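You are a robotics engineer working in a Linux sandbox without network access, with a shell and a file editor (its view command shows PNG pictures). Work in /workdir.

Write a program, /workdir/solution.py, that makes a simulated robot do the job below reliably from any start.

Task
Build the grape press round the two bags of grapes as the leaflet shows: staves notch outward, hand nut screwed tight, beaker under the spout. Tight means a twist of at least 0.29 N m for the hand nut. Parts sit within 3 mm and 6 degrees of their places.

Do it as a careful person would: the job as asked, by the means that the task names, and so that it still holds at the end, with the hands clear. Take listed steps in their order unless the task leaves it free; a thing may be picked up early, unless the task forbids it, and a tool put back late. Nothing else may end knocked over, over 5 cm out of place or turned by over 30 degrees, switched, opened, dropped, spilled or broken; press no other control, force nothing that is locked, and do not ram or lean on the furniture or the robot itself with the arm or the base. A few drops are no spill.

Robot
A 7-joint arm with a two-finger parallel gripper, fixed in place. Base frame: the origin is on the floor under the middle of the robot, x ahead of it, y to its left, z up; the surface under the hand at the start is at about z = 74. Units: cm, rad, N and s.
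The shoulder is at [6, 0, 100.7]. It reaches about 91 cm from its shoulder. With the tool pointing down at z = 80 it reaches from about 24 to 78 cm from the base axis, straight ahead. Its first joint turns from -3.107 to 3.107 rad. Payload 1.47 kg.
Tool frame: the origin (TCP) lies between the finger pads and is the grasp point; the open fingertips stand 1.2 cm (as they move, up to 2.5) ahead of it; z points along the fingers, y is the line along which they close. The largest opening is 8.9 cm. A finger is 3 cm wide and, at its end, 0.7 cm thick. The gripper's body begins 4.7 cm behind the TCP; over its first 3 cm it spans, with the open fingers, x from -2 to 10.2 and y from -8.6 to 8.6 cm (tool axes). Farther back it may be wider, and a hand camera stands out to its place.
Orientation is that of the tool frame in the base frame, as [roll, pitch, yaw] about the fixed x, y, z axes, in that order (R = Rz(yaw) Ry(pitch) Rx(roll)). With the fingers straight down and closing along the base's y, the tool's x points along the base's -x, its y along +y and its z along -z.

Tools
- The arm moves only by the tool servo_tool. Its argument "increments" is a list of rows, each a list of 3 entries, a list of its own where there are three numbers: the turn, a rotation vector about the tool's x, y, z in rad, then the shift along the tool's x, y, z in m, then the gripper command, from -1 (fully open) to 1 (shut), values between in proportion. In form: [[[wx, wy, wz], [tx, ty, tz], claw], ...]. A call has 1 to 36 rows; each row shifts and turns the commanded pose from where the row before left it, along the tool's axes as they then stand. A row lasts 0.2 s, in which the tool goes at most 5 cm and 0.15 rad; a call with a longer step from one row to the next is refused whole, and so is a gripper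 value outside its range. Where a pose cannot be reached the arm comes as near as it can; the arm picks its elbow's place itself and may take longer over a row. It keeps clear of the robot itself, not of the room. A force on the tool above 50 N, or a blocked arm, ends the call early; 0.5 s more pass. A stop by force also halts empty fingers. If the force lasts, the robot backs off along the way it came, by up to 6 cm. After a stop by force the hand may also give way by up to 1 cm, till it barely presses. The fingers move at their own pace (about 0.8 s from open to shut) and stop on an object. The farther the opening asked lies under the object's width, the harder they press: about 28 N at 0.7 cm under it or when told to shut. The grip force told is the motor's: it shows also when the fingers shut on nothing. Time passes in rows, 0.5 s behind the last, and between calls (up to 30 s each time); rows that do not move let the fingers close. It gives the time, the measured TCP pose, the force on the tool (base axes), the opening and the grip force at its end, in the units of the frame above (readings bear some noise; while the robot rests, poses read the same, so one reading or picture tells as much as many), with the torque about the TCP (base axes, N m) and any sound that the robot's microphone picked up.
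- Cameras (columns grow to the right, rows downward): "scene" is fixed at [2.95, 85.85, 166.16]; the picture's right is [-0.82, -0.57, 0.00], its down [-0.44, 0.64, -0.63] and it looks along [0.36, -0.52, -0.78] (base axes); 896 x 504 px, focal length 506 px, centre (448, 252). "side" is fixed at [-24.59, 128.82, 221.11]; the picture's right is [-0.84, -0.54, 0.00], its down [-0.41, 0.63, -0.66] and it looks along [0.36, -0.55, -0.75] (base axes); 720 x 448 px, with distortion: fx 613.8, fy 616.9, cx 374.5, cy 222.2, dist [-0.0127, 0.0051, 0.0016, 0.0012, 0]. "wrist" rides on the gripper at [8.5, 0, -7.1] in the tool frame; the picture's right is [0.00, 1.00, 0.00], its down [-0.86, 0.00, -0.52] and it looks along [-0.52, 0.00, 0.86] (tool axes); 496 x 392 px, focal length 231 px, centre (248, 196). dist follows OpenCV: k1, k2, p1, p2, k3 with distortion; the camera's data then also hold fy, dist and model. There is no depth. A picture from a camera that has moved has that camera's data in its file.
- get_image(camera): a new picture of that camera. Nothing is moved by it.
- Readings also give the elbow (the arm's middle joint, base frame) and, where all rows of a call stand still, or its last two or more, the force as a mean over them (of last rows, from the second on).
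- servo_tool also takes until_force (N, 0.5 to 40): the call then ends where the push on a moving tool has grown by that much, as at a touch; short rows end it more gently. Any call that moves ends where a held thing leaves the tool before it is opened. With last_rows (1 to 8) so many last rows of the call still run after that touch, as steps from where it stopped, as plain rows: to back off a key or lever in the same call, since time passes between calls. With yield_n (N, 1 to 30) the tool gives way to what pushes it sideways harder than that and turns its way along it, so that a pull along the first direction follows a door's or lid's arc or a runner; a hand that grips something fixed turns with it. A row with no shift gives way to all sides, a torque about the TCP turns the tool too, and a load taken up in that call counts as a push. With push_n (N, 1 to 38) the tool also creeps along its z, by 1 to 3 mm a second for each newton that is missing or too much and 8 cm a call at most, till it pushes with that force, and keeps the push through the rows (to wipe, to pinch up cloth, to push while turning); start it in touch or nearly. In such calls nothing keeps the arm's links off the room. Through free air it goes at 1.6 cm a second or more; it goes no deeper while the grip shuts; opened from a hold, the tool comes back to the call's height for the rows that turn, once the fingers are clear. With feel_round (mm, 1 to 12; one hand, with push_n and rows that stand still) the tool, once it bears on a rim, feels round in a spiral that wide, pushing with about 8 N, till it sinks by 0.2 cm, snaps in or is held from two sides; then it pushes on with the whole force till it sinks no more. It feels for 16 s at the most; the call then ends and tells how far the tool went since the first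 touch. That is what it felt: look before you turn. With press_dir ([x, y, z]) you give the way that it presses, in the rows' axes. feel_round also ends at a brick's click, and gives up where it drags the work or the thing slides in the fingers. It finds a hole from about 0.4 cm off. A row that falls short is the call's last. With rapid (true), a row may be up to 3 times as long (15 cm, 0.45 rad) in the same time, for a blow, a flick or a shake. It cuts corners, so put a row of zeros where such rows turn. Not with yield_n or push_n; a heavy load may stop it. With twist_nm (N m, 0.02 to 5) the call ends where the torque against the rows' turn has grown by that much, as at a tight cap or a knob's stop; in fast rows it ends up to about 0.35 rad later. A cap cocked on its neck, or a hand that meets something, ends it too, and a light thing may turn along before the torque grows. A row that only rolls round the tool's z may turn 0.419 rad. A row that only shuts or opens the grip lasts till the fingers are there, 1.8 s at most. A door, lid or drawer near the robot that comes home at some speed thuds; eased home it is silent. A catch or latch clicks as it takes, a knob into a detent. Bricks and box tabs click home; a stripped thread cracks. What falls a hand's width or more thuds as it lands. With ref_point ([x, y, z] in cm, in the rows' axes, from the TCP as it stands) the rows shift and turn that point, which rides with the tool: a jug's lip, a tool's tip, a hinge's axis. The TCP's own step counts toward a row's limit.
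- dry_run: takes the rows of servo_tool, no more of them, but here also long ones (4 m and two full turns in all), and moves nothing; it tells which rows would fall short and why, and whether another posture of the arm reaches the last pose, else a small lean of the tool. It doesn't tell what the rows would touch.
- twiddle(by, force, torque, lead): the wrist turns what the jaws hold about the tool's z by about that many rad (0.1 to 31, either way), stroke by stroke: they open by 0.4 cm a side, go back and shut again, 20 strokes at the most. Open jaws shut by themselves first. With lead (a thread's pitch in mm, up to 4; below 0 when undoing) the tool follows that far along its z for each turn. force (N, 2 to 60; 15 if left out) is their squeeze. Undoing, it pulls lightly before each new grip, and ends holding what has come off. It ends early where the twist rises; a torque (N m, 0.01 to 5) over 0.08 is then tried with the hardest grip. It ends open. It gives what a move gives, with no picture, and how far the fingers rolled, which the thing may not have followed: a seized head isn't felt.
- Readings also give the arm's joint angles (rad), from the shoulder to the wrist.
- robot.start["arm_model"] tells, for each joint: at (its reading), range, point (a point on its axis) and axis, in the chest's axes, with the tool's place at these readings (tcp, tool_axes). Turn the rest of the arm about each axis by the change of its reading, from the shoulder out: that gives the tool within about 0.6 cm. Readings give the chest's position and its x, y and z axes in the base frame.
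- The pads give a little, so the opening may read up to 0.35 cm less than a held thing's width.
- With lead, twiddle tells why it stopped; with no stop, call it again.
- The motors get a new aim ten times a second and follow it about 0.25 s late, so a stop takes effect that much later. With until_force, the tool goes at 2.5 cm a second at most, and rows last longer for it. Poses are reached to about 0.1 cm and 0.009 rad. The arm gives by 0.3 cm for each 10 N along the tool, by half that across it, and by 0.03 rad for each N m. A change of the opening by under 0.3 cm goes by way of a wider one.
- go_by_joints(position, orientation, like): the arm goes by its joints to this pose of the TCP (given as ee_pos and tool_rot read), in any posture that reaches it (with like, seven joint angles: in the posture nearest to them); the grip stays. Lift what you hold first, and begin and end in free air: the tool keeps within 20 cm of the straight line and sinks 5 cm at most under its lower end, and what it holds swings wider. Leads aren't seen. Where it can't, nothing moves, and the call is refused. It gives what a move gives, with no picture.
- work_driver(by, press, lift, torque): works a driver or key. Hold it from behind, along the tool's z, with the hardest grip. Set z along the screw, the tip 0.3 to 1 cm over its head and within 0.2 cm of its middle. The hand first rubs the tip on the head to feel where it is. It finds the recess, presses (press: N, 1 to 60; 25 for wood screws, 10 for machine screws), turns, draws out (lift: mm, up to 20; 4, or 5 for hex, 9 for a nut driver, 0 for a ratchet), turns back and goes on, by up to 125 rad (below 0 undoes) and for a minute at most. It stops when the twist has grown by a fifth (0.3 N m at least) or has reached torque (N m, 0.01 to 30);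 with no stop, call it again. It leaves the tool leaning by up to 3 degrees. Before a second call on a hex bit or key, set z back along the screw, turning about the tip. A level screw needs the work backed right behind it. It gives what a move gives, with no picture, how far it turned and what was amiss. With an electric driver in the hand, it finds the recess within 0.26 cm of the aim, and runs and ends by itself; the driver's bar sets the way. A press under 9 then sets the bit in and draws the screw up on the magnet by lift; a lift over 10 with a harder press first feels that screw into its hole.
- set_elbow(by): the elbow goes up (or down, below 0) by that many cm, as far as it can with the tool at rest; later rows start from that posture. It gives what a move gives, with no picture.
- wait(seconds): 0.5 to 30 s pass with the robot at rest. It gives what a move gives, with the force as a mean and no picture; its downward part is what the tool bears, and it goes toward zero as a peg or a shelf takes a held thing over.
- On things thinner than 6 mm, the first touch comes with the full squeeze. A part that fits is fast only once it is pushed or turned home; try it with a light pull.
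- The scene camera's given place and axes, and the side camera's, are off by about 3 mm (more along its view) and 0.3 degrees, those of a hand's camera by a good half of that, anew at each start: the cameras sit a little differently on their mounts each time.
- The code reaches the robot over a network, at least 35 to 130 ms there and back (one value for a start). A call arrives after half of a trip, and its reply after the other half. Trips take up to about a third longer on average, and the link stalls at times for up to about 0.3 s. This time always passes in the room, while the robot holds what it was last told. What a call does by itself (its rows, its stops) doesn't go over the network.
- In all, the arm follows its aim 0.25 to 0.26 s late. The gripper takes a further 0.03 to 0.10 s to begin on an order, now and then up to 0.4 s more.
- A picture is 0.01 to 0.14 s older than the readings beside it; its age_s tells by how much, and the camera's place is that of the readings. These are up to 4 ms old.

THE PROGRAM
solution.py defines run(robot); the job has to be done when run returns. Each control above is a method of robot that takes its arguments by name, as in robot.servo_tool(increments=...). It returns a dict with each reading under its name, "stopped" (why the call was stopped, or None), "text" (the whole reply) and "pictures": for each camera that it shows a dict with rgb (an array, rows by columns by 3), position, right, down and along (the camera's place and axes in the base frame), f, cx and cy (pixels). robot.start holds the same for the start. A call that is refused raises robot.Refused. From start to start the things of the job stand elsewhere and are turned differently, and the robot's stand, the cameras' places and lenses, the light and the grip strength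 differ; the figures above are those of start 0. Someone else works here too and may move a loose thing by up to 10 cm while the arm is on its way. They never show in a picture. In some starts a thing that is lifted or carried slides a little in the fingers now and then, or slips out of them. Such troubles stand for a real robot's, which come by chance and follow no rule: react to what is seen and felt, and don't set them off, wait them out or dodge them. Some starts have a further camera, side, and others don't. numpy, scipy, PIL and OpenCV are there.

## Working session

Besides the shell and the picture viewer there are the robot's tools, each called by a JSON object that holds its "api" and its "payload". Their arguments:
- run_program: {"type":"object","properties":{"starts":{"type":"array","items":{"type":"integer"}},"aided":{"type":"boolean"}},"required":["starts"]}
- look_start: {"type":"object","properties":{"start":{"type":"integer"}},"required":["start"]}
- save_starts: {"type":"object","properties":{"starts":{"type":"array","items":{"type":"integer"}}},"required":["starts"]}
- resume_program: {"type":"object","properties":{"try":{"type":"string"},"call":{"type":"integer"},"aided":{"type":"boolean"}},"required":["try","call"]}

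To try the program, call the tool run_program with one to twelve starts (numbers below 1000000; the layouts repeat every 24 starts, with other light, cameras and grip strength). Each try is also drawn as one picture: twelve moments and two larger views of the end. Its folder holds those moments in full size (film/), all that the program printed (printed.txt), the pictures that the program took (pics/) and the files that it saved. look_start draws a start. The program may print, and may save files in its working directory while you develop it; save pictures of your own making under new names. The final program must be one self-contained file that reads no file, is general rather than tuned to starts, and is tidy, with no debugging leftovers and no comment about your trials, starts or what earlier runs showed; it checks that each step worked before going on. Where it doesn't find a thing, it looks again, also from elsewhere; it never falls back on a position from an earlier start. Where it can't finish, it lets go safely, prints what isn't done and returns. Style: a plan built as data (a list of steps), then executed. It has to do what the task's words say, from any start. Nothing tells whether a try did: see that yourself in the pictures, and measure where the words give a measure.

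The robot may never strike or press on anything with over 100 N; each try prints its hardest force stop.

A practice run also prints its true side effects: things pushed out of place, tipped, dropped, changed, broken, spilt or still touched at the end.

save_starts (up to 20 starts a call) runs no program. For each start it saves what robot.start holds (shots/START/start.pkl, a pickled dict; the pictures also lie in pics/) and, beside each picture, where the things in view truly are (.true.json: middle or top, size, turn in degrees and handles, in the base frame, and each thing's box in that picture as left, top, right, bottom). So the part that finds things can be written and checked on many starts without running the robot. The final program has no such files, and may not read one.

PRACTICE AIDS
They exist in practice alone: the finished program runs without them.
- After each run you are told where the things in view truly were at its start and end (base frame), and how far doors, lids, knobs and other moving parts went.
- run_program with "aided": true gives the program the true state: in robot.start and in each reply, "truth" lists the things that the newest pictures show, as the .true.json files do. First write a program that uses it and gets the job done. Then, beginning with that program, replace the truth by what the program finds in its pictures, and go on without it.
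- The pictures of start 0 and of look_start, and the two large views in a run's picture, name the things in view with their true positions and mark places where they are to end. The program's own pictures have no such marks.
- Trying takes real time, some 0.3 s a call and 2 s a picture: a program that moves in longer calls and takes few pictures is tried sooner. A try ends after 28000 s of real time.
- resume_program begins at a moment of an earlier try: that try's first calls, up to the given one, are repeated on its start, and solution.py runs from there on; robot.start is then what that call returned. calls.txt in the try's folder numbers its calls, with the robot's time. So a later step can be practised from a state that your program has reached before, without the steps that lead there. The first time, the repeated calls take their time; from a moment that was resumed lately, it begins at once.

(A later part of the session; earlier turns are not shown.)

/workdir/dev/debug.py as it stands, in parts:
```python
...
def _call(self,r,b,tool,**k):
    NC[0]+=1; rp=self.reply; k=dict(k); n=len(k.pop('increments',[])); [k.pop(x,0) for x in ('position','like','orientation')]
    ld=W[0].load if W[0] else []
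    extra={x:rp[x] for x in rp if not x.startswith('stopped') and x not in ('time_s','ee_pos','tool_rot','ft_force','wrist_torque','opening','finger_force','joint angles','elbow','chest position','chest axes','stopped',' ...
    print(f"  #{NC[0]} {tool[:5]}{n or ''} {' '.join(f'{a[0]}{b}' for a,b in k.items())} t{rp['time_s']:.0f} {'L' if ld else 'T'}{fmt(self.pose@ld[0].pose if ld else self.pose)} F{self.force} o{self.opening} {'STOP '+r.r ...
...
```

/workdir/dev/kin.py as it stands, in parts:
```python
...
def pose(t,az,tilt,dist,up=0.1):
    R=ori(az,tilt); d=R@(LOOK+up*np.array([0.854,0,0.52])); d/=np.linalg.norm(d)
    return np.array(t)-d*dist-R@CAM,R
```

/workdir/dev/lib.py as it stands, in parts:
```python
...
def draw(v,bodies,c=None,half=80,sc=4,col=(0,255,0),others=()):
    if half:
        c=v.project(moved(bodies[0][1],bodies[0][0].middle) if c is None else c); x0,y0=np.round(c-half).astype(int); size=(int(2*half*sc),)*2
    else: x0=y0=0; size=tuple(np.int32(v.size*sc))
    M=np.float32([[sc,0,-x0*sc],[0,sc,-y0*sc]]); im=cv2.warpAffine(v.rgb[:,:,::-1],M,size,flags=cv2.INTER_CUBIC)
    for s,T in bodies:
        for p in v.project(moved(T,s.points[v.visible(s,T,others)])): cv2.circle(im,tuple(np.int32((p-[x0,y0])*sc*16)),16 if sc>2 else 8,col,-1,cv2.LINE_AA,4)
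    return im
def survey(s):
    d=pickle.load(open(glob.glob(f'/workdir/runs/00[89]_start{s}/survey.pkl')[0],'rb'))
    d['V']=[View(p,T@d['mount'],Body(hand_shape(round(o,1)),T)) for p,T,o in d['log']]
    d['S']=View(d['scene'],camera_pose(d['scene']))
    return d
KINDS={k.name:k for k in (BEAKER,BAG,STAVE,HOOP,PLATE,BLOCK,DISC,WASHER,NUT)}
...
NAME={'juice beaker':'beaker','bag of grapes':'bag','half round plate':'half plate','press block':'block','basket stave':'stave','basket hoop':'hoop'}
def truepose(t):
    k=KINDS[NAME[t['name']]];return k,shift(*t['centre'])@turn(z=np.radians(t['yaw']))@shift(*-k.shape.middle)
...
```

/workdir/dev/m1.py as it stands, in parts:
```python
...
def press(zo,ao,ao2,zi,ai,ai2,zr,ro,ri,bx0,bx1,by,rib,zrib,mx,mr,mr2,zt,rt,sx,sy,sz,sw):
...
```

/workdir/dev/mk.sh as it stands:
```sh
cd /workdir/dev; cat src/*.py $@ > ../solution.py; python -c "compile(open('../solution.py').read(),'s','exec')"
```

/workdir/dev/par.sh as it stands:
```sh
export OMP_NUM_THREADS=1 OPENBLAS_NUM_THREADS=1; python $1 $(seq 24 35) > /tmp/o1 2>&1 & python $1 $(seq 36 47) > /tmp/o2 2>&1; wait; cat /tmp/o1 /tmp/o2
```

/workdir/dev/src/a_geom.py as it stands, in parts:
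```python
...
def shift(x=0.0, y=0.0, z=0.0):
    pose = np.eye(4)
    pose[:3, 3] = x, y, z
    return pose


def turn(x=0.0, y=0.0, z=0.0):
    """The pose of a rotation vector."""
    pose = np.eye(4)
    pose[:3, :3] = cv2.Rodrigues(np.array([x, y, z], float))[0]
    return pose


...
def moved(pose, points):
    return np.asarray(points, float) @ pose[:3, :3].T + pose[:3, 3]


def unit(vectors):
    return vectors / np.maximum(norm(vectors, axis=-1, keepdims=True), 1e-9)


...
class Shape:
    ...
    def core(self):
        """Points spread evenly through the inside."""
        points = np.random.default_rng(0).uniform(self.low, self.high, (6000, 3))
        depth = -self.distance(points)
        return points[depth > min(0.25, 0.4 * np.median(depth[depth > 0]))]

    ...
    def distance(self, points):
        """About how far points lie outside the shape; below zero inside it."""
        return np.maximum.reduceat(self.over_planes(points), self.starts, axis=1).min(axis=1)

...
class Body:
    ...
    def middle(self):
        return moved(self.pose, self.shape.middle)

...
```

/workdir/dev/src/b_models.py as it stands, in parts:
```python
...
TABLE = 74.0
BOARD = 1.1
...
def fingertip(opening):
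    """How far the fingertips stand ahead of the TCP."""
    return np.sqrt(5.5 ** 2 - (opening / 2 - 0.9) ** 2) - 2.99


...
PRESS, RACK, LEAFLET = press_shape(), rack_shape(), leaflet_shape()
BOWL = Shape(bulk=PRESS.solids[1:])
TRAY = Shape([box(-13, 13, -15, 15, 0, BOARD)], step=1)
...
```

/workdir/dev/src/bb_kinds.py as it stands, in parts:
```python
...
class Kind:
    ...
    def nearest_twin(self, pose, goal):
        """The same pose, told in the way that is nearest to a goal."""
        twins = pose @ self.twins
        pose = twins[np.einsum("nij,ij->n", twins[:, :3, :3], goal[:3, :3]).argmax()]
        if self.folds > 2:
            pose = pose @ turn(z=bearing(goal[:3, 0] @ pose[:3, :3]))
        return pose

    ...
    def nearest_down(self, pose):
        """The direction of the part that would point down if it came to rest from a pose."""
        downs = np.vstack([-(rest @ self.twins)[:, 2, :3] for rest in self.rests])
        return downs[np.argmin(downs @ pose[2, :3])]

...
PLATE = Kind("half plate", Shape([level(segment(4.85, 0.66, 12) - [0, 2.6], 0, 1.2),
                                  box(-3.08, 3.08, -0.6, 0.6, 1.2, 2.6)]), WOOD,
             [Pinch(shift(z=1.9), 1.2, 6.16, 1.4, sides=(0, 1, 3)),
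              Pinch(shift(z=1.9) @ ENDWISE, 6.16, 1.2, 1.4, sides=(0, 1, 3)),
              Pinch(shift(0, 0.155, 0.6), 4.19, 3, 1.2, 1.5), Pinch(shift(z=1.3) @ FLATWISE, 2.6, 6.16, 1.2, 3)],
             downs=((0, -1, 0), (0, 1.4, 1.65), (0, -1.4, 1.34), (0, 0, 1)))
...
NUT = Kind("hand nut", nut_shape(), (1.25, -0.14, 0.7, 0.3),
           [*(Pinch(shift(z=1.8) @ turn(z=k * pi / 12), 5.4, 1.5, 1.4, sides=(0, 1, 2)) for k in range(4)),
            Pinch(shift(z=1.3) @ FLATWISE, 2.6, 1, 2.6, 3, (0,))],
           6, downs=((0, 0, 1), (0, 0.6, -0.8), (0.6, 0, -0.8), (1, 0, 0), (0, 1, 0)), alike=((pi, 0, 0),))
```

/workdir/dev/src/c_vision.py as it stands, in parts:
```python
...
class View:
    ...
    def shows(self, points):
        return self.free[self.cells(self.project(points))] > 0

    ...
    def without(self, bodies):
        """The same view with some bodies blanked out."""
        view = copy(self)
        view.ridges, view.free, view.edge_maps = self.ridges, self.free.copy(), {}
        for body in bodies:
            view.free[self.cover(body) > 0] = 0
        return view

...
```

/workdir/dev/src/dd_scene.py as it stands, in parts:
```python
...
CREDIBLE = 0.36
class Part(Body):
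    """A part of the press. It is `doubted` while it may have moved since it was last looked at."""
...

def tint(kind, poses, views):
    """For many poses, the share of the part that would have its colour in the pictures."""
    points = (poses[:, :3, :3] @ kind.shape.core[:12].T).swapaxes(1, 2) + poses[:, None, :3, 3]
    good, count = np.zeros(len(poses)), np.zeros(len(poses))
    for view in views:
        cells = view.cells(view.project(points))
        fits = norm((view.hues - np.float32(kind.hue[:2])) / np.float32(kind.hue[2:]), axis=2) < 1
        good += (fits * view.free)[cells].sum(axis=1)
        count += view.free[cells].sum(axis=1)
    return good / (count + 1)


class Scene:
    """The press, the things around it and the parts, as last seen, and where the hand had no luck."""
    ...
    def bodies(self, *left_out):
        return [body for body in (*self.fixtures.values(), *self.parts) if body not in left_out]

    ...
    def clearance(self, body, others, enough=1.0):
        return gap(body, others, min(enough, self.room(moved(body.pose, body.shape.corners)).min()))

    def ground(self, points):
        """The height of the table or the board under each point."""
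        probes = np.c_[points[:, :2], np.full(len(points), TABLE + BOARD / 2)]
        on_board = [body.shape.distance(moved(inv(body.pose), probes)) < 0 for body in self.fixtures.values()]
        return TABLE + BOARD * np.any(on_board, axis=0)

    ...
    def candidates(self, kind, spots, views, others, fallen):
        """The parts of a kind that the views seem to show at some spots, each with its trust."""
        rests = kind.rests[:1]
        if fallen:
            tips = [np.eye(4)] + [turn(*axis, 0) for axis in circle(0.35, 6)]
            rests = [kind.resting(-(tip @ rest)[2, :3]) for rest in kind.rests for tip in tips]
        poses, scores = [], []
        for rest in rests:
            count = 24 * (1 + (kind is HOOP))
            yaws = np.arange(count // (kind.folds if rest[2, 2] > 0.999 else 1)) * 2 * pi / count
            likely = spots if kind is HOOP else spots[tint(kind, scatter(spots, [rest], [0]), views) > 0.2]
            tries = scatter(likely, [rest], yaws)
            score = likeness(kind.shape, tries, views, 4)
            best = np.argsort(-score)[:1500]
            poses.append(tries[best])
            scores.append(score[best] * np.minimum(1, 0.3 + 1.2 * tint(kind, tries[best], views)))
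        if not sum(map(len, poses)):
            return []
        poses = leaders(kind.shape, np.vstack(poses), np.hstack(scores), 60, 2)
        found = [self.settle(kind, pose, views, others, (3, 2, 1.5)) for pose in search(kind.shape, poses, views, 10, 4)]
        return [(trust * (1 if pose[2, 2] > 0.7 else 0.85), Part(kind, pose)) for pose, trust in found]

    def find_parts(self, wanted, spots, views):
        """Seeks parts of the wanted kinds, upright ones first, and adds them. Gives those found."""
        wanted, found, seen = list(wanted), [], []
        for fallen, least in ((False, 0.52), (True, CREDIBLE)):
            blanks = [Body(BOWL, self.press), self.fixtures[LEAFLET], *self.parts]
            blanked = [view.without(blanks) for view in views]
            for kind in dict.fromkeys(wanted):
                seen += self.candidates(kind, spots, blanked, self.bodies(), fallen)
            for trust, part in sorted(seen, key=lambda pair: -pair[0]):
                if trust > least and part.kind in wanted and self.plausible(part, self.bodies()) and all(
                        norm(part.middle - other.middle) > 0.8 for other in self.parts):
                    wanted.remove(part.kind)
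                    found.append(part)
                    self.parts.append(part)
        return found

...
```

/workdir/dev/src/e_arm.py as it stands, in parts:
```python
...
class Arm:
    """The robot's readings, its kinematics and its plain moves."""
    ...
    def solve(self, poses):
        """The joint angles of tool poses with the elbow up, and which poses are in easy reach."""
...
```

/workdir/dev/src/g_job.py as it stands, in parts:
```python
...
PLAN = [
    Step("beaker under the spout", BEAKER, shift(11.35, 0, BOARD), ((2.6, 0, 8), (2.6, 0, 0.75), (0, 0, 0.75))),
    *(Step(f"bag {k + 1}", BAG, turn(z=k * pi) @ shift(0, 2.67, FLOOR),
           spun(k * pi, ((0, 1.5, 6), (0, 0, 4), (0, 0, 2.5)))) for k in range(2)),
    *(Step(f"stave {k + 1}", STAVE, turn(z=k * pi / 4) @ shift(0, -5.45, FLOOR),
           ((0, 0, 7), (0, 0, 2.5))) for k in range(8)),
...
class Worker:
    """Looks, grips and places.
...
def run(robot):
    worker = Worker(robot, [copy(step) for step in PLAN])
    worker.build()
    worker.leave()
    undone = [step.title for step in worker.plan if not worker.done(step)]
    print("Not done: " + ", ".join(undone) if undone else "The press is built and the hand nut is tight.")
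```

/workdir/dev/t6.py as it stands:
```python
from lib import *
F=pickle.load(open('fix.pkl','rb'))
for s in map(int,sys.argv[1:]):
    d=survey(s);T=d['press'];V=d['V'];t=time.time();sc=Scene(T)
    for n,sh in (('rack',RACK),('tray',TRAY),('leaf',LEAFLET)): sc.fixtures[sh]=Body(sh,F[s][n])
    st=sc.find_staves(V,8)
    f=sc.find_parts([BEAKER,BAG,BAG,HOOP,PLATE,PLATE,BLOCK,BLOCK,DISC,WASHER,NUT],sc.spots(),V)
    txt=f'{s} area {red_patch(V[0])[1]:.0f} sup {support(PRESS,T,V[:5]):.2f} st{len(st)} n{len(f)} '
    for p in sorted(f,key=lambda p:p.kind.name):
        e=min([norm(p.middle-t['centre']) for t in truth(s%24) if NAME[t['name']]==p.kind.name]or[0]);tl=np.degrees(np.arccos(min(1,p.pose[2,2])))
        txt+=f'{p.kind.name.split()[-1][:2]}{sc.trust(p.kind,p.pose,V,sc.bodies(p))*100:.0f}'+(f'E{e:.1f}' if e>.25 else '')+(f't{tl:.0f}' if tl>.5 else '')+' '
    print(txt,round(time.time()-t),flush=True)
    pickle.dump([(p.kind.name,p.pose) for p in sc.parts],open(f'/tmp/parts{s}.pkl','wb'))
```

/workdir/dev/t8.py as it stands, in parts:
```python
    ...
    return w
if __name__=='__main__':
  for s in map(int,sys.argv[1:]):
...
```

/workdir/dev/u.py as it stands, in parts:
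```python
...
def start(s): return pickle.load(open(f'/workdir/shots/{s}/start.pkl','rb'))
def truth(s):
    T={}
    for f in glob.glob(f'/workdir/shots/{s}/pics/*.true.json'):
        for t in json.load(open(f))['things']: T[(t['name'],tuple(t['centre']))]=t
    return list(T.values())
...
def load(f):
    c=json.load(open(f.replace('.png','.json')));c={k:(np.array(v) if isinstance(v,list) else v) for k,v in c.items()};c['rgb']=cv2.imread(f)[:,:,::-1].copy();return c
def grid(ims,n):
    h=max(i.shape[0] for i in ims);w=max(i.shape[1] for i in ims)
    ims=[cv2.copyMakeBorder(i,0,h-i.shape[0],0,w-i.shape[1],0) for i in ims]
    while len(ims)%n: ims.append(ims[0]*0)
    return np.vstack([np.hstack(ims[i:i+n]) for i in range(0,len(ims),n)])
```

```bash
cd /workdir/dev; cat > t12.py <<'E'
from lib import *
F=pickle.load(open('fix.pkl','rb'))
ims=[]
for s in (30,41):
    d=survey(s);T=d['press'];V=d['V'];sc=Scene(T)
    for n,sh in (('rack',RACK),('tray',TRAY),('leaf',LEAFLET)): sc.fixtures[sh]=Body(sh,F[s][n])
    sc.parts=[Part(KINDS[n],p) for n,p in pickle.load(open(f'/tmp/parts{s}.pkl','rb'))]
    for t in truth(s%24):
        if NAME[t['name']]=='half plate' and min(norm(p.middle-t['centre']) for p in sc.parts)>.5:
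            k,P=truepose(t);print(s,t,moved(inv(T),t['centre']))
            sp=sc.spots();sp=sp[norm(sp-t['centre'],axis=1)<4]
            blanks=[Body(BOWL,sc.press),sc.fixtures[LEAFLET],*sc.parts];B=[v.without(blanks) for v in V]
            for fallen in (False,True):
              for spots in (sp,sc.spots()):
                c=sc.candidates(PLATE,spots,B,sc.bodies(),fallen)
                print(fallen,len(spots),[(round(tr,2),round(norm(p.middle-t['centre']),1),round(np.degrees(np.arccos(min(1,p.pose[2,2])))),round(float(sc.clearance(p,sc.bodies())),2)) for tr,p in sorted(c,key=lambda x:-x[0])[:4]])
            ims+=[draw(v,[],c=np.array(t['centre']),half=50,sc=3) for v in V if v.shows(np.array(t['centre']))][:5]
cv2.imwrite('../v/a.png',grid(ims,5))
E
export OMP_NUM_THREADS=1 OPENBLAS_NUM_THREADS=1; python t12.py
```

```text
30 {'name': 'half round plate', 'centre': [14.8, -57.6, 75.8], 'size': [9.6, 4.2, 2.6], 'yaw': 159.0, 'tilt': 12, 'foot_top_z': [73.6, 77.9], 'box': [633, 211, 683, 242]} [48.067 -0.292  1.805]
False 42 [(np.float64(0.42), np.float64(0.0), 9, -0.08), (np.float64(0.27), np.float64(1.7), 20, -0.07), (np.float64(0.26), np.float64(0.2), 8, -0.24), (np.float64(0.23), np.float64(1.0), 17, -0.22)]
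False 6642 [(np.float64(0.43), np.float64(0.0), 9, -0.02), (np.float64(0.28), np.float64(79.6), 6, -0.6), (np.float64(0.27), np.float64(79.1), 18, -0.6), (np.float64(0.26), np.float64(73.4), 0, -0.42)]
True 42 [(np.float64(0.43), np.float64(0.0), 10, 0.0), (np.float64(0.29), np.float64(0.5), 34, -0.96), (np.float64(0.28), np.float64(0.6), 180, 0.0), (np.float64(0.27), np.float64(1.7), 28, -0.08)]
True 6642 [(np.float64(0.33), np.float64(72.6), 131, -0.59), (np.float64(0.26), np.float64(73.1), 132, -0.59), (np.float64(0.25), np.float64(79.1), 146, -0.59), (np.float64(0.23), np.float64(73.9), 79, -0.25)]
41 {'name': 'half round plate', 'centre': [75.6, -12.6, 75.3], 'size': [9.6, 4.2, 2.6], 'yaw': -89.0, 'tilt': 0, 'foot_top_z': [74.0, 76.6], 'box': [454, 92, 484, 122]} [30.485 19.043  1.3  ]
False 44 [(np.float64(0.48), np.float64(0.1), 0, -0.0), (np.float64(0.34), np.float64(0.2), 14, -1.19), (np.float64(0.25), np.float64(0.4), 0, -0.0), (np.float64(0.19), np.float64(1.2), 16, -1.01)]
False 6642 [(np.float64(0.25), np.float64(60.1), 0, -0.42), (np.float64(0.25), np.float64(70.3), 9, -0.59), (np.float64(0.2), np.float64(65.3), 0, -0.45), (np.float64(0.19), np.float64(59.0), 8, -0.6)]
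True 44 [(np.float64(0.48), np.float64(0.1), 0, -0.0), (np.float64(0.47), np.float64(0.1), 0, -0.0), (np.float64(0.31), np.float64(1.2), 90, -0.0), (np.float64(0.28), np.float64(1.3), 173, -1.5)]
True 6642 [(np.float64(0.22), np.float64(64.1), 86, -1.49), (np.float64(0.21), np.float64(72.0), 150, -0.58), (np.float64(0.18), np.float64(65.1), 143, -0.58), (np.float64(0.15), np.float64(61.3), 90, -0.52)]
```

View /workdir/v/a.png

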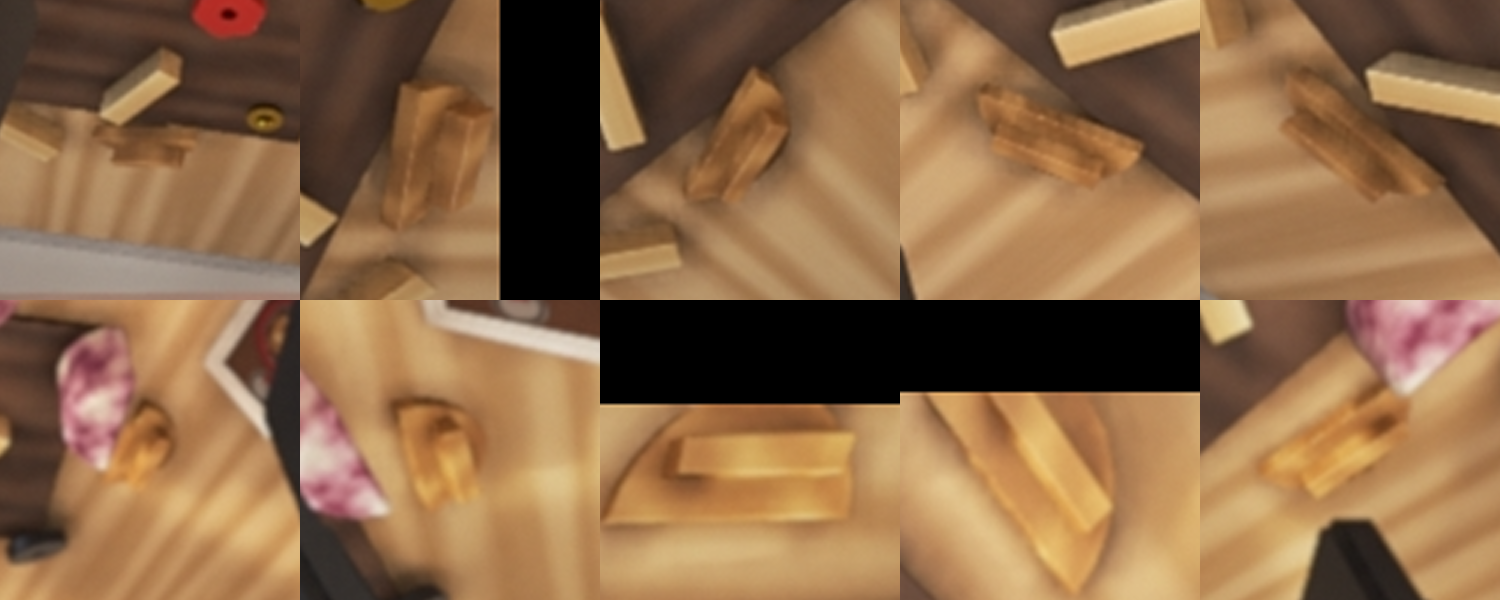

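```bash
cd /workdir/dev; python - <<'E'
p='src/dd_scene.py';s=open(p).read()
s=s.replace('''def tint(kind, poses, views):
    """For many poses, the share of the part that would have its colour in the pictures."""
    points = (poses[:, :3, :3] @ kind.shape.core[:12].T).swapaxes(1, 2) + poses[:, None, :3, 3]
''','''def probes(kind, poses):
    """For many poses, a dozen points inside the part."""
    return (poses[:, :3, :3] @ kind.shape.core[:12].T).swapaxes(1, 2) + poses[:, None, :3, 3]


def buried(kind, poses, others):
    """For many poses, the share of the part that would be inside other bodies."""
    points = probes(kind, poses).reshape(-1, 3)
    inside = np.zeros(len(points), bool)
    for body in others:
        local = moved(inv(body.pose), points)
        near = ((local > body.shape.low) & (local < body.shape.high)).all(axis=1)
        inside[near] |= body.shape.distance(local[near]) < 0
    return inside.reshape(len(poses), -1).mean(axis=1)


def tint(kind, poses, views):
    """For many poses, the share of the part that would have its colour in the pictures."""
    points = probes(kind, poses)
''')
s=s.replace('''            best = np.argsort(-score)[:1500]
            poses.append(tries[best])
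            scores.append(score[best] * np.minimum(1, 0.3 + 1.2 * tint(kind, tries[best], views)))
        if not sum(map(len, poses)):
            return []
''','''            best = np.argsort(-score)[:1500]
            if len(best):
                poses.append(tries[best])
                scores.append(score[best] * np.minimum(1, 0.3 + 1.2 * tint(kind, tries[best], views))
                              * np.clip(1.2 - 2 * buried(kind, tries[best], others), 0, 1))
        if not poses:
            return []
''')
s=s.replace("probes = np.c_[points[:, :2], np.full(len(points), TABLE + BOARD / 2)]\n        on_board = [body.shape.distance(moved(inv(body.pose), probes))","points = np.c_[points[:, :2], np.full(len(points), TABLE + BOARD / 2)]\n        on_board = [body.shape.distance(moved(inv(body.pose), points))")
s=s.replace("for fallen, least in ((False, 0.52), (True, CREDIBLE)):","for fallen, least in ((False, 0.52), (False, 0.46), (True, CREDIBLE)):")
open(p,'w').write(s)
E
export OMP_NUM_THREADS=1 OPENBLAS_NUM_THREADS=1; python t6.py 30 40 & python t6.py 41 42; wait; time sh par.sh t8.py
```

```text
30 area 198 sup 0.81 st8 n11 ba57 ba57 be65t15 bl78 bl56 di80 pl63 pl43t9 nu78 ho63 wa80  42
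41 area 200 sup 0.68 st8 n11 ba62 ba51E0.9 be53 bl76t5 bl66 di60t22 pl48 pl44 nu65 ho56 wa71  43
40 area 172 sup 0.81 st8 n11 ba75 ba63t3 be60 bl76 bl66 di65 pl57 pl49 nu68 ho59 wa65  20
42 area 196 sup 0.76 st8 n11 ba70 ba65 be58 bl80t5 bl70E0.3t2 di73 pl65 pl51 nu74t5 ho58 wa70t28  21
{'beaker': 4812, 'bag': 11080, 'stave': 9608, 'hoop': 7662, 'half plate': 11362, 'block': 5364, 'disc': 2494, 'washer': 1794, 'hand nut': 11140, 'plate': 11362} 3.1297364234924316
24  7
25  9
26 half plate 1:NONE[]stop(3s) half plate 2:4.3(1s)  10
27 hoop:NONE[]stop(5s)  14
28  5
29 hoop:NONE[]stop(7s)  15
30  8
31  12
32 hoop:NONE[]stop(8s)  16
33 bag 1:NONE[]stop(63s)  108
34 hoop:NONE[]stop(2s) half plate 1:4.2(0s)  7
35 half plate 2:4.7(1s)  7
{'beaker': 4812, 'bag': 11080, 'stave': 9608, 'hoop': 7662, 'half plate': 11362, 'block': 5364, 'disc': 2494, 'washer': 1794, 'hand nut': 11140, 'plate': 11362} 3.064800500869751
36  10
37 half plate 1:3.8(1s)  9
38  7
39  8
40 washer:5.2(10s)  19
41 hoop:4.2(1s)  10
42 washer:3.8(1s)  11
43 hoop:NONE[]stop(5s)  12
44  7
45 bag 1:5.4(2s) stave 5:NONE[]stop(3s) hoop:NONE[]stop(2s)  12
46  9
47  11
real	3m42.079s
user	5m46.201s
sys	0m1.080s
```

```bash
cd /workdir/dev; sed -i 's/((False, 0.52), (False, 0.46), (True, CREDIBLE))/((False, 0.52), (True, CREDIBLE))/' src/dd_scene.py; export OMP_NUM_THREADS=1 OPENBLAS_NUM_THREADS=1; python t6.py 30 & python t6.py 41; wait; sh mk.sh debug.py; python -m pyflakes ../solution.py 2>&1 | head
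```

```text
30 area 198 sup 0.81 st8 n11 ba57 ba57 be65t15 bl78 bl56 di80 pl63 pl42t9 nu78 ho63 wa80  49
41 area 200 sup 0.68 st8 n11 ba61 ba67t109 be53 bl76t5 bl66 di60t22 pl48 pl44 nu65 ho56 wa71  55
python3.13: No module named pyflakes
```

{"api": "run_program", "payload": {"starts": [26,29,33,42], "aided": true}}

```text
start 26: the program ran to its end; ended at 1 s after 1 calls; force stops 0; side effects: none; picture: runs/017_start26/film.png
truly, at the start (base frame, cm): juice beaker middle [54.3, -3.6, 76.3], turned 76.0 degrees; bag of grapes middle [59.1, 30.1, 78.0], turned 52.0 degrees; half round plate middle [46.1, 54.3, 75.3], turned 148.0 degrees; press block middle [29.9, 30.6, 75.1], turned -48.0 degrees; bag of grapes middle [55.0, 15.1, 78.0], turned -5.0 degrees; half round plate middle [76.0, 25.3, 75.3], turned 135.0 degrees; press block middle [43.8, 25.8, 76.2], turned -25.0 degrees; basket stave middle [-1.9, 62.6, 79.7], turned -44.0 degrees; basket stave middle [2.6, 58.3, 79.7], turned -44.0 degrees; basket stave middle [7.1, 54.0, 79.7], turned -44.0 degrees; basket stave middle [11.5, 49.7, 79.7], turned -44.0 degrees; basket stave middle [2.5, 67.1, 79.7], turned -44.0 degrees; basket stave middle [6.9, 62.8, 79.7], turned -44.0 degrees; basket stave middle [11.4, 58.5, 79.7], turned -44.0 degrees; basket stave middle [15.8, 54.2, 79.7], turned -44.0 degrees; basket hoop middle [19.1, 75.4, 75.9], turned 127.0 degrees
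truly, at the end (base frame, cm): juice beaker middle [54.3, -3.6, 76.3], turned 76.0 degrees; bag of grapes middle [59.1, 30.1, 78.0], turned 52.0 degrees; half round plate middle [46.1, 54.3, 75.3], turned 148.0 degrees; press block middle [29.9, 30.6, 75.1], turned -48.0 degrees; bag of grapes middle [55.0, 15.1, 78.0], turned -5.0 degrees; half round plate middle [76.0, 25.3, 75.3], turned 135.0 degrees; press block middle [43.8, 25.8, 76.2], turned -25.0 degrees; basket stave middle [-1.9, 62.6, 79.7], turned -44.0 degrees; basket stave middle [2.6, 58.3, 79.7], turned -44.0 degrees; basket stave middle [7.1, 54.0, 79.7], turned -44.0 degrees; basket stave middle [11.5, 49.7, 79.7], turned -44.0 degrees; basket stave middle [2.5, 67.1, 79.7], turned -44.0 degrees; basket stave middle [6.9, 62.8, 79.7], turned -44.0 degrees; basket stave middle [11.4, 58.5, 79.7], turned -44.0 degrees; basket stave middle [15.8, 54.2, 79.7], turned -44.0 degrees; basket hoop middle [19.1, 75.4, 75.9], turned 127.0 degrees

start 29: the program ran to its end; ended at 1 s after 1 calls; force stops 0; side effects: none; picture: runs/017_start29/film.png
truly, at the start (base frame, cm): juice beaker middle [40.3, 9.5, 77.4], turned -71.0 degrees; bag of grapes middle [67.8, -2.2, 76.9], turned 17.0 degrees; half round plate middle [53.9, 7.0, 76.4], turned -90.0 degrees; press block middle [59.8, -3.8, 76.2], turned 95.0 degrees; bag of grapes middle [53.2, -15.2, 76.9], turned 19.0 degrees; half round plate middle [53.9, -5.4, 76.4], turned -90.0 degrees; press block middle [66.6, -10.3, 75.1], turned -110.0 degrees; basket stave middle [36.7, 67.1, 79.7], turned -83.0 degrees; basket stave middle [37.5, 61.0, 79.7], turned -83.0 degrees; basket stave middle [38.2, 54.8, 79.7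], turned -83.0 degrees; basket stave middle [38.9, 48.7, 79.7], turned -83.0 degrees; basket stave middle [42.9, 67.9, 79.7], turned -83.0 degrees; basket stave middle [43.6, 61.7, 79.7], turned -83.0 degrees; basket stave middle [44.3, 55.5, 79.7], turned -83.0 degrees; basket stave middle [45.1, 49.4, 79.7], turned -83.0 degrees; basket hoop middle [54.5, 68.4, 75.9], turned 119.0 degrees
truly, at the end (base frame, cm): juice beaker middle [40.3, 9.5, 77.4], turned -71.0 degrees; bag of grapes middle [67.8, -2.2, 76.9], turned 17.0 degrees; half round plate middle [53.9, 7.0, 76.4], turned -90.0 degrees; press block middle [59.8, -3.8, 76.2], turned 95.0 degrees; bag of grapes middle [53.2, -15.2, 76.9], turned 19.0 degrees; half round plate middle [53.9, -5.4, 76.4], turned -90.0 degrees; press block middle [66.6, -10.3, 75.1], turned -110.0 degrees; basket stave middle [36.7, 67.1, 79.7], turned -83.0 degrees; basket stave middle [37.5, 61.0, 79.7], turned -83.0 degrees; basket stave middle [38.2, 54.8, 79.7], turned -83.0 degrees; basket stave middle [38.9, 48.7, 79.7], turned -83.0 degrees; basket stave middle [42.9, 67.9, 79.7], turned -83.0 degrees; basket stave middle [43.6, 61.7, 79.7], turned -83.0 degrees; basket stave middle [44.3, 55.5, 79.7], turned -83.0 degrees; basket stave middle [45.1, 49.4, 79.7], turned -83.0 degrees; basket hoop middle [54.5, 68.4, 75.9], turned 119.0 degrees

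start 33: the program ran to its end; ended at 1 s after 1 calls; force stops 0; side effects: none; picture: runs/017_start33/film.png
truly, at the start (base frame, cm): juice beaker middle [33.9, -36.1, 77.4], turned 0.0 degrees; bag of grapes middle [45.1, -27.8, 76.7], turned -39.0 degrees; half round plate middle [25.3, -20.9, 76.4], turned -128.0 degrees; press block middle [26.0, -10.6, 75.1], turned -161.0 degrees; bag of grapes middle [40.3, -49.4, 76.9], turned 136.0 degrees; half round plate middle [22.2, -40.6, 76.4], turned 0.0 degrees; press block middle [44.7, -39.8, 76.0], turned 141.0 degrees; basket stave middle [70.1, 24.1, 79.7], turned -141.0 degrees; basket stave middle [65.3, 20.2, 79.7], turned -141.0 degrees; basket stave middle [60.5, 16.3, 79.7], turned -141.0 degrees; basket stave middle [55.7, 12.4, 79.7], turned -141.0 degrees; basket stave middle [74.0, 19.3, 79.7], turned -141.0 degrees; basket stave middle [69.2, 15.4, 79.7], turned -141.0 degrees; basket stave middle [64.4, 11.5, 79.7], turned -141.0 degrees; basket stave middle [59.6, 7.6, 79.7], turned -141.0 degrees; basket hoop middle [71.1, -2.1, 75.9], turned 37.0 degrees
truly, at the end (base frame, cm): juice beaker middle [33.9, -36.1, 77.4], turned 0.0 degrees; bag of grapes middle [45.1, -27.8, 76.7], turned -39.0 degrees; half round plate middle [25.3, -20.9, 76.4], turned -128.0 degrees; press block middle [26.0, -10.6, 75.1], turned -161.0 degrees; bag of grapes middle [40.3, -49.4, 76.9], turned 136.0 degrees; half round plate middle [22.2, -40.6, 76.4], turned 0.0 degrees; press block middle [44.7, -39.8, 76.0], turned 141.0 degrees; basket stave middle [70.1, 24.1, 79.7], turned -141.0 degrees; basket stave middle [65.3, 20.2, 79.7], turned -141.0 degrees; basket stave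 middle [60.5, 16.3, 79.7], turned -141.0 degrees; basket stave middle [55.7, 12.4, 79.7], turned -141.0 degrees; basket stave middle [74.0, 19.3, 79.7], turned -141.0 degrees; basket stave middle [69.2, 15.4, 79.7], turned -141.0 degrees; basket stave middle [64.4, 11.5, 79.7], turned -141.0 degrees; basket stave middle [59.6, 7.6, 79.7], turned -141.0 degrees; basket hoop middle [71.1, -2.1, 75.9], turned 37.0 degrees

start 42: the program ran to its end; ended at 1 s after 1 calls; force stops 0; side effects: none; picture: runs/017_start42/film.png
truly, at the start (base frame, cm): juice beaker middle [74.0, -21.4, 76.3], turned -175.0 degrees; bag of grapes middle [65.7, -8.0, 78.0], turned -90.0 degrees; half round plate middle [59.3, -4.7, 76.4], turned 77.0 degrees; press block middle [39.1, -14.1, 76.2], turned -100.0 degrees; bag of grapes middle [65.7, -20.4, 78.0], turned -90.0 degrees; half round plate middle [60.4, -31.4, 75.3], turned -167.0 degrees; press block middle [46.3, -13.2, 76.2], turned -77.0 degrees; basket stave middle [45.2, 55.4, 79.7], turned -99.0 degrees; basket stave middle [44.3, 49.2, 79.7], turned -99.0 degrees; basket stave middle [43.3, 43.1, 79.7], turned -99.0 degrees; basket stave middle [42.4, 37.0, 79.7], turned -99.0 degrees; basket stave middle [51.4, 54.4, 79.7], turned -99.0 degrees; basket stave middle [50.4, 48.3, 79.7], turned -99.0 degrees; basket stave middle [49.5, 42.2, 79.7], turned -99.0 degrees; basket stave middle [48.5, 36.0, 79.7], turned -99.0 degrees; basket hoop middle [64.3, 40.8, 75.9], turned 95.0 degrees
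truly, at the end (base frame, cm): juice beaker middle [74.0, -21.4, 76.3], turned -175.0 degrees; bag of grapes middle [65.7, -8.0, 78.0], turned -90.0 degrees; half round plate middle [59.3, -4.7, 76.4], turned 77.0 degrees; press block middle [39.1, -14.1, 76.2], turned -100.0 degrees; bag of grapes middle [65.7, -20.4, 78.0], turned -90.0 degrees; half round plate middle [60.4, -31.4, 75.3], turned -167.0 degrees; press block middle [46.3, -13.2, 76.2], turned -77.0 degrees; basket stave middle [45.2, 55.4, 79.7], turned -99.0 degrees; basket stave middle [44.3, 49.2, 79.7], turned -99.0 degrees; basket stave middle [43.3, 43.1, 79.7], turned -99.0 degrees; basket stave middle [42.4, 37.0, 79.7], turned -99.0 degrees; basket stave middle [51.4, 54.4, 79.7], turned -99.0 degrees; basket stave middle [50.4, 48.3, 79.7], turned -99.0 degrees; basket stave middle [49.5, 42.2, 79.7], turned -99.0 degrees; basket stave middle [48.5, 36.0, 79.7], turned -99.0 degrees; basket hoop middle [64.3, 40.8, 75.9], turned 95.0 degrees
```

```bash
cd /workdir; head -c 2500 runs/017_start26/printed.txt
```

```text
== beaker under the spout /1 (call 0, cpu 1)
  #1 servo1  t1 T[39.04 -3.29 108.67] u0,1v y180.0 F[ 0.5 -0.2 -0.5] o8.89  
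Traceback (most recent call last):
  File "solution.py", line 1909, in run
    try: _run(robot)
         ~~~~^^^^^^^
  File "solution.py", line 1827, in run
    worker.build()
    ~~~~~~~~~~~~^^
  File "solution.py", line 1807, in build
    self.attempt(step)
    ~~~~~~~~~~~~^^^^^^
  File "solution.py", line 1846, in g
    r=f(self,*a,**k)
  File "solution.py", line 1787, in attempt
    self.take_stock()
    ~~~~~~~~~~~~~~~^^
  File "solution.py", line 1473, in take_stock
    views = self.find_press()
  File "solution.py", line 1448, in find_press
    view = self.sight_press()
  File "solution.py", line 1437, in sight_press
    for target in [place] * (area > 0) + around:
                  ~~~~~~~~^~~~~~~~~~~~
TypeError: can't multiply sequence by non-int of type 'numpy.bool'

cpu 1                                                                                                                                                                                                                                                                                                                                                                                                                                                                                                                                                                                                                                                                                                                                                                                                                                                                                                                                                                                                                                                                                                                                                                                                                                                                                                                                                                                                                                                                                                                                                                                                                                                 
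```

```bash
cd /workdir/dev; sed -i 's/for target in \[place\] \* (area > 0) + around:/for target in [place, *around] if area else around:/' src/g_job.py
cat > mock.py <<'E'
# kinematic mock of the robot; vision replaced by truth after the survey
from lib import *
import traceback
F=pickle.load(open('fix.pkl','rb'))
class Mock:
    class Refused(Exception): pass
    def __init__(s,n,drops={}):
        s.start=start(n%24);s.d=survey(n);s.arm=Arm(s);s.pose=s.arm.pose;s.j=s.arm.joints;s.o=8.9;s.held=None;s.n=0;s.drops=dict(drops)
        s.sc=Scene(s.d['press'])
        for k,sh in (('rack',RACK),('tray',TRAY),('leaf',LEAFLET)): s.sc.fixtures[sh]=Body(sh,F[n][k])
        s.sc.parts=[Part(KINDS[k],p) for k,p in pickle.load(open(f'/tmp/parts{n}.pkl','rb'))]
    def rep(s,st=None):
        s.n+=1
        return {'ee_pos':s.pose[:3,3],'tool_rot':Rotation.from_matrix(s.pose[:3,:3]).as_euler('xyz'),'joint angles':s.j,'opening':s.o,'ft_force':[0,0,0],'stopped':st}
    def set(s,p):
        s.pose=p
        if s.held: s.held.pose=p@s.rel
    def go_by_joints(s,position,orientation,like):
        p=shift(*position);p[:3,:3]=Rotation.from_euler('xyz',orientation).as_matrix();s.set(p);s.j=np.array(like)
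        if s.held and s.held.kind.name in s.drops:
            s.held.pose=s.drops.pop(s.held.kind.name)(s);s.held=None;s.o=0;return s.rep('the held thing left the tool')
        return s.rep()
    def release(s):
        p=s.held;s.held=None
        if p.lowest<TABLE+4:
            flat=p.pose[:3,:3]@p.kind.nearest_down(p.pose);m=p.middle;ax=np.cross(flat,[0,0,-1])
            p.pose=shift(*m)@turn(*unit(ax)*np.arccos(min(1,-flat[2])))@shift(*-m)@p.pose
            p.pose=shift(z=s.sc.ground(m[None])[0]-p.lowest)@p.pose
    def servo_tool(s,increments,until_force=None):
        st=None
        for w,t,c in increments:
            o=(1-c)/2*s.arm.widest;new=s.pose@shift(*np.array(t)*100)@turn(*w)
            if s.held and until_force and norm(t)<.0016 and new[2,3]<s.pose[2,3]-.05 and len(increments)>4:
                b=Body(s.held.shape,new@s.rel);gs=[s.sc.press@x.place for x in PLAN if x.kind is s.held.kind]
                gs=[g for g in gs if norm((moved(g,b.shape.middle)-b.middle)[:2])<.5]
                z=gs[0][2,3]+(1.05 if s.held.kind is NUT else 0) if gs else s.sc.ground(b.middle[None])[0]
                if b.lowest<z: s.set(shift(z=z-b.lowest)@new);st='touch';break
            s.set(new)
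            if s.held and o>s.o+.1: s.release()
            if not s.held:
                if o<.01:
                    for p in s.sc.parts:
                        g=np.array(list(product(np.linspace(-1.5,1.5,13),np.arange(-s.o/2,s.o/2,.04),np.linspace(-3.5,0,15))));
                        for _ in range(2):
                            pts=g+[0,0,fingertip(o)];i=p.shape.distance(moved(inv(p.pose)@s.pose,pts))<0 if norm(p.middle-s.pose[:3,3])<12 else np.zeros(1,bool)
                            if i.any(): o=np.ptp(pts[i,1]);s.held=p;s.rel=inv(s.pose)@p.pose
                        if s.held: break
                s.o=o
        s.j=s.arm.solve(s.pose)[0][0]
        return s.rep(st)
    def twiddle(s,by,**k):
        if by>0: s.set(shift(z=-1.05)@s.pose);s.held=None;s.o+=.8;return s.rep('the twist at the wrist rose to the torque asked for')
        s.set(shift(z=1.05)@s.pose);return s.rep()
M=[None];real={k:getattr(Scene,k) for k in ('settle','trust','stirred')};rsl=Worker.spot_lost
def near(kind,pose):
    c=[p for p in M[0].sc.parts if p.kind is kind and norm(p.middle-moved(pose,kind.shape.middle))<1.5]
    return (kind.nearest_twin(c[0].pose,pose),.7) if c else (pose,.1)
class FV:
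    def __init__(s,w): s.eye=(w.arm.pose@w.mount)[:3,3]
def spot(w,spots,views):
    for p in M[0].sc.parts:
        ks=[k for k,_ in w.lost]
        if p.kind in ks and all(norm(p.middle-q.middle)>.5 for q in w.scene.parts): w.scene.parts.append(Part(p.kind,p.pose));del w.lost[ks.index(p.kind)]
def held(w,part):
    if M[0].held: part.pose=part.kind.nearest_twin(M[0].rel,part.pose)
    return .7
Scene.settle=lambda s,kind,pose,*a:near(kind,pose);Scene.trust=lambda s,kind,pose,*a:near(kind,pose)[1];Scene.stirred=lambda *a:False
Worker.spot_lost=spot;Worker.see_held=held
Worker.snap=lambda w:M[0].d['V'].pop(0) if M[0].d['V'] else FV(w)
def quick(n,drops={},upto=None):
    m=M[0]=Mock(n,drops);m.d['V']=[];w=Worker(m,[copy(x) for x in PLAN]);w.scene=Scene(m.sc.press);w.scene.fixtures=m.sc.fixtures
    used=[]
    for st in w.plan:
        if st.title==upto or upto is None: break
        p=[p for p in m.sc.parts if p.kind is st.kind and p not in used][0];p.pose=m.sc.press@st.place;used.append(p)
    w.scene.parts=[Part(p.kind,p.pose) for p in m.sc.parts]
    for st,p in zip(w.plan,used): st.part=w.scene.parts[m.sc.parts.index(p)]
    return m,w
if __name__=='__main__':
  for n in map(int,sys.argv[1:]):
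    t=time.time();M[0]=Mock(n);print('start',n)
    try: run(M[0])
    except Exception: print(traceback.format_exc())
    print(n,'calls',M[0].n,'cpu',round(time.time()-t),flush=True)
E
export OMP_NUM_THREADS=1 OPENBLAS_NUM_THREADS=1; python mock.py 26 >/tmp/a & python mock.py 33; wait; cat /tmp/a
```

```text
start 33
The press is built and the hand nut is tight.
33 calls 400 cpu 73
start 26
The press is built and the hand nut is tight.
26 calls 388 cpu 71
```

```bash
cd /workdir/dev; sh mk.sh debug.py
```

```text
(no output)
```

{"api": "run_program", "payload": {"starts": [26,29,33,42], "aided": true}}

```text
start 26: the program ran to its end; ended at 266 s after 142 calls; force stops 0; side effects: none; picture: runs/018_start26/film.png
truly, at the start (base frame, cm): juice beaker middle [54.3, -3.6, 76.3], turned 76.0 degrees; bag of grapes middle [59.1, 30.1, 78.0], turned 52.0 degrees; half round plate middle [46.1, 54.3, 75.3], turned 148.0 degrees; press block middle [29.9, 30.6, 75.1], turned -48.0 degrees; bag of grapes middle [55.0, 15.1, 78.0], turned -5.0 degrees; half round plate middle [76.0, 25.3, 75.3], turned 135.0 degrees; press block middle [43.8, 25.8, 76.2], turned -25.0 degrees; basket stave middle [-1.9, 62.6, 79.7], turned -44.0 degrees; basket stave middle [2.6, 58.3, 79.7], turned -44.0 degrees; basket stave middle [7.1, 54.0, 79.7], turned -44.0 degrees; basket stave middle [11.5, 49.7, 79.7], turned -44.0 degrees; basket stave middle [2.5, 67.1, 79.7], turned -44.0 degrees; basket stave middle [6.9, 62.8, 79.7], turned -44.0 degrees; basket stave middle [11.4, 58.5, 79.7], turned -44.0 degrees; basket stave middle [15.8, 54.2, 79.7], turned -44.0 degrees; basket hoop middle [19.1, 75.4, 75.9], turned 127.0 degrees
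truly, at the end (base frame, cm): juice beaker middle [42.5, 37.4, 77.5], turned 58.0 degrees; bag of grapes middle [36.3, 47.4, 84.1], turned -47.0 degrees; half round plate middle [46.1, 54.3, 75.3], turned 148.0 degrees; press block middle [29.9, 30.6, 75.1], turned -48.0 degrees; bag of grapes middle [32.6, 43.6, 84.1], turned 136.0 degrees; half round plate middle [76.0, 25.3, 75.3], turned 135.0 degrees; press block middle [43.8, 25.8, 76.2], turned -25.0 degrees; basket stave middle [-1.9, 62.6, 79.7], turned -44.0 degrees; basket stave middle [2.6, 58.3, 79.7], turned -44.0 degrees; basket stave middle [7.1, 54.0, 79.7], turned -44.0 degrees; basket stave middle [11.5, 49.7, 79.7], turned -44.0 degrees; basket stave middle [2.5, 67.1, 79.7], turned -44.0 degrees; basket stave middle [6.9, 62.8, 79.7], turned -44.0 degrees; basket stave middle [11.4, 58.5, 79.7], turned -44.0 degrees; basket stave middle [15.8, 54.2, 79.7], turned -44.0 degrees; basket hoop middle [19.1, 75.4, 75.9], turned 127.0 degrees

start 29: the program ran to its end; ended at 570 s after 365 calls; force stops 0; side effects: none; picture: runs/018_start29/film.png
truly, at the start (base frame, cm): juice beaker middle [40.3, 9.5, 77.4], turned -71.0 degrees; bag of grapes middle [67.8, -2.2, 76.9], turned 17.0 degrees; half round plate middle [53.9, 7.0, 76.4], turned -90.0 degrees; press block middle [59.8, -3.8, 76.2], turned 95.0 degrees; bag of grapes middle [53.2, -15.2, 76.9], turned 19.0 degrees; half round plate middle [53.9, -5.4, 76.4], turned -90.0 degrees; press block middle [66.6, -10.3, 75.1], turned -110.0 degrees; basket stave middle [36.7, 67.1, 79.7], turned -83.0 degrees; basket stave middle [37.5, 61.0, 79.7], turned -83.0 degrees; basket stave middle [38.2, 54.8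, 79.7], turned -83.0 degrees; basket stave middle [38.9, 48.7, 79.7], turned -83.0 degrees; basket stave middle [42.9, 67.9, 79.7], turned -83.0 degrees; basket stave middle [43.6, 61.7, 79.7], turned -83.0 degrees; basket stave middle [44.3, 55.5, 79.7], turned -83.0 degrees; basket stave middle [45.1, 49.4, 79.7], turned -83.0 degrees; basket hoop middle [54.5, 68.4, 75.9], turned 119.0 degrees
truly, at the end (base frame, cm): juice beaker middle [51.5, 21.4, 77.5], turned -156.0 degrees; bag of grapes middle [54.2, 32.8, 84.1], turned -89.0 degrees; half round plate middle [53.8, 7.0, 76.4], turned -90.0 degrees; press block middle [59.8, -3.8, 76.2], turned 95.0 degrees; bag of grapes middle [48.7, 32.8, 84.1], turned 89.0 degrees; half round plate middle [53.8, -5.4, 76.4], turned -90.0 degrees; press block middle [66.6, -10.3, 75.1], turned -110.0 degrees; basket stave middle [36.7, 67.1, 79.7], turned -83.0 degrees; basket stave middle [37.5, 61.0, 79.7], turned -83.0 degrees; basket stave middle [38.2, 54.8, 79.7], turned -83.0 degrees; basket stave middle [38.0, 41.8, 74.4], turned -108.0 degrees; basket stave middle [42.9, 67.9, 79.7], turned -83.0 degrees; basket stave middle [43.6, 61.7, 79.7], turned -83.0 degrees; basket stave middle [44.3, 55.5, 79.7], turned -83.0 degrees; basket stave middle [46.0, 32.8, 85.8], turned -90.0 degrees; basket hoop middle [54.5, 68.4, 75.9], turned 119.0 degrees

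start 33: the program ran to its end; ended at 1222 s after 576 calls; force stops 0; side effects: none; picture: runs/018_start33/film.png
truly, at the start (base frame, cm): juice beaker middle [33.9, -36.1, 77.4], turned 0.0 degrees; bag of grapes middle [45.1, -27.8, 76.7], turned -39.0 degrees; half round plate middle [25.3, -20.9, 76.4], turned -128.0 degrees; press block middle [26.0, -10.6, 75.1], turned -161.0 degrees; bag of grapes middle [40.3, -49.4, 76.9], turned 136.0 degrees; half round plate middle [22.2, -40.6, 76.4], turned 0.0 degrees; press block middle [44.7, -39.8, 76.0], turned 141.0 degrees; basket stave middle [70.1, 24.1, 79.7], turned -141.0 degrees; basket stave middle [65.3, 20.2, 79.7], turned -141.0 degrees; basket stave middle [60.5, 16.3, 79.7], turned -141.0 degrees; basket stave middle [55.7, 12.4, 79.7], turned -141.0 degrees; basket stave middle [74.0, 19.3, 79.7], turned -141.0 degrees; basket stave middle [69.2, 15.4, 79.7], turned -141.0 degrees; basket stave middle [64.4, 11.5, 79.7], turned -141.0 degrees; basket stave middle [59.6, 7.6, 79.7], turned -141.0 degrees; basket hoop middle [71.1, -2.1, 75.9], turned 37.0 degrees
truly, at the end (base frame, cm): juice beaker middle [44.5, -21.2, 77.5], turned -67.0 degrees; bag of grapes middle [54.4, -15.2, 84.1], turned -135.0 degrees; half round plate middle [54.6, -15.3, 88.3], turned -135.0 degrees; press block middle [51.2, -14.6, 90.7], turned -41.0 degrees; bag of grapes middle [50.7, -11.2, 84.1], turned 46.0 degrees; half round plate middle [50.6, -11.3, 88.3], turned 45.0 degrees; press block middle [53.9, -12.0, 90.7], turned 135.0 degrees; basket stave middle [52.5, -7.8, 85.8], turned 180.0 degrees; basket stave middle [58.0, -13.2, 85.8], turned 90.0 degrees; basket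 stave middle [52.6, -18.7, 85.8], turned 0.0 degrees; basket stave middle [47.1, -13.2, 85.8], turned -90.0 degrees; basket stave middle [56.4, -9.4, 85.8], turned 135.0 degrees; basket stave middle [56.4, -17.1, 85.8], turned 45.0 degrees; basket stave middle [48.7, -17.1, 85.8], turned -45.0 degrees; basket stave middle [48.7, -9.4, 85.8], turned -135.0 degrees; basket hoop middle [52.6, -13.2, 89.2], turned 45.0 degrees

start 42: the program ran to its end; ended at 1325 s after 632 calls; force stops 0; side effects: none; picture: runs/018_start42/film.png
truly, at the start (base frame, cm): juice beaker middle [74.0, -21.4, 76.3], turned -175.0 degrees; bag of grapes middle [65.7, -8.0, 78.0], turned -90.0 degrees; half round plate middle [59.3, -4.7, 76.4], turned 77.0 degrees; press block middle [39.1, -14.1, 76.2], turned -100.0 degrees; bag of grapes middle [65.7, -20.4, 78.0], turned -90.0 degrees; half round plate middle [60.4, -31.4, 75.3], turned -167.0 degrees; press block middle [46.3, -13.2, 76.2], turned -77.0 degrees; basket stave middle [45.2, 55.4, 79.7], turned -99.0 degrees; basket stave middle [44.3, 49.2, 79.7], turned -99.0 degrees; basket stave middle [43.3, 43.1, 79.7], turned -99.0 degrees; basket stave middle [42.4, 37.0, 79.7], turned -99.0 degrees; basket stave middle [51.4, 54.4, 79.7], turned -99.0 degrees; basket stave middle [50.4, 48.3, 79.7], turned -99.0 degrees; basket stave middle [49.5, 42.2, 79.7], turned -99.0 degrees; basket stave middle [48.5, 36.0, 79.7], turned -99.0 degrees; basket hoop middle [64.3, 40.8, 75.9], turned 95.0 degrees
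truly, at the end (base frame, cm): juice beaker middle [56.6, 6.4, 77.5], turned -84.0 degrees; bag of grapes middle [59.2, 17.9, 84.1], turned -91.0 degrees; half round plate middle [59.3, 17.8, 88.3], turned -90.0 degrees; press block middle [56.6, 19.6, 90.7], turned 0.0 degrees; bag of grapes middle [53.8, 17.9, 84.1], turned 90.0 degrees; half round plate middle [53.6, 17.8, 88.3], turned 90.0 degrees; press block middle [56.5, 16.0, 90.7], turned 0.0 degrees; basket stave middle [52.6, 21.7, 85.8], turned -135.0 degrees; basket stave middle [60.3, 21.7, 85.8], turned 135.0 degrees; basket stave middle [60.4, 14.0, 85.8], turned 45.0 degrees; basket stave middle [52.6, 14.0, 85.8], turned -45.0 degrees; basket stave middle [56.5, 23.3, 85.8], turned -180.0 degrees; basket stave middle [61.9, 17.8, 85.8], turned 90.0 degrees; basket stave middle [56.5, 12.4, 85.8], turned 0.0 degrees; basket stave middle [51.0, 17.8, 85.8], turned -90.0 degrees; basket hoop middle [56.5, 17.8, 89.2], turned -90.0 degrees
```

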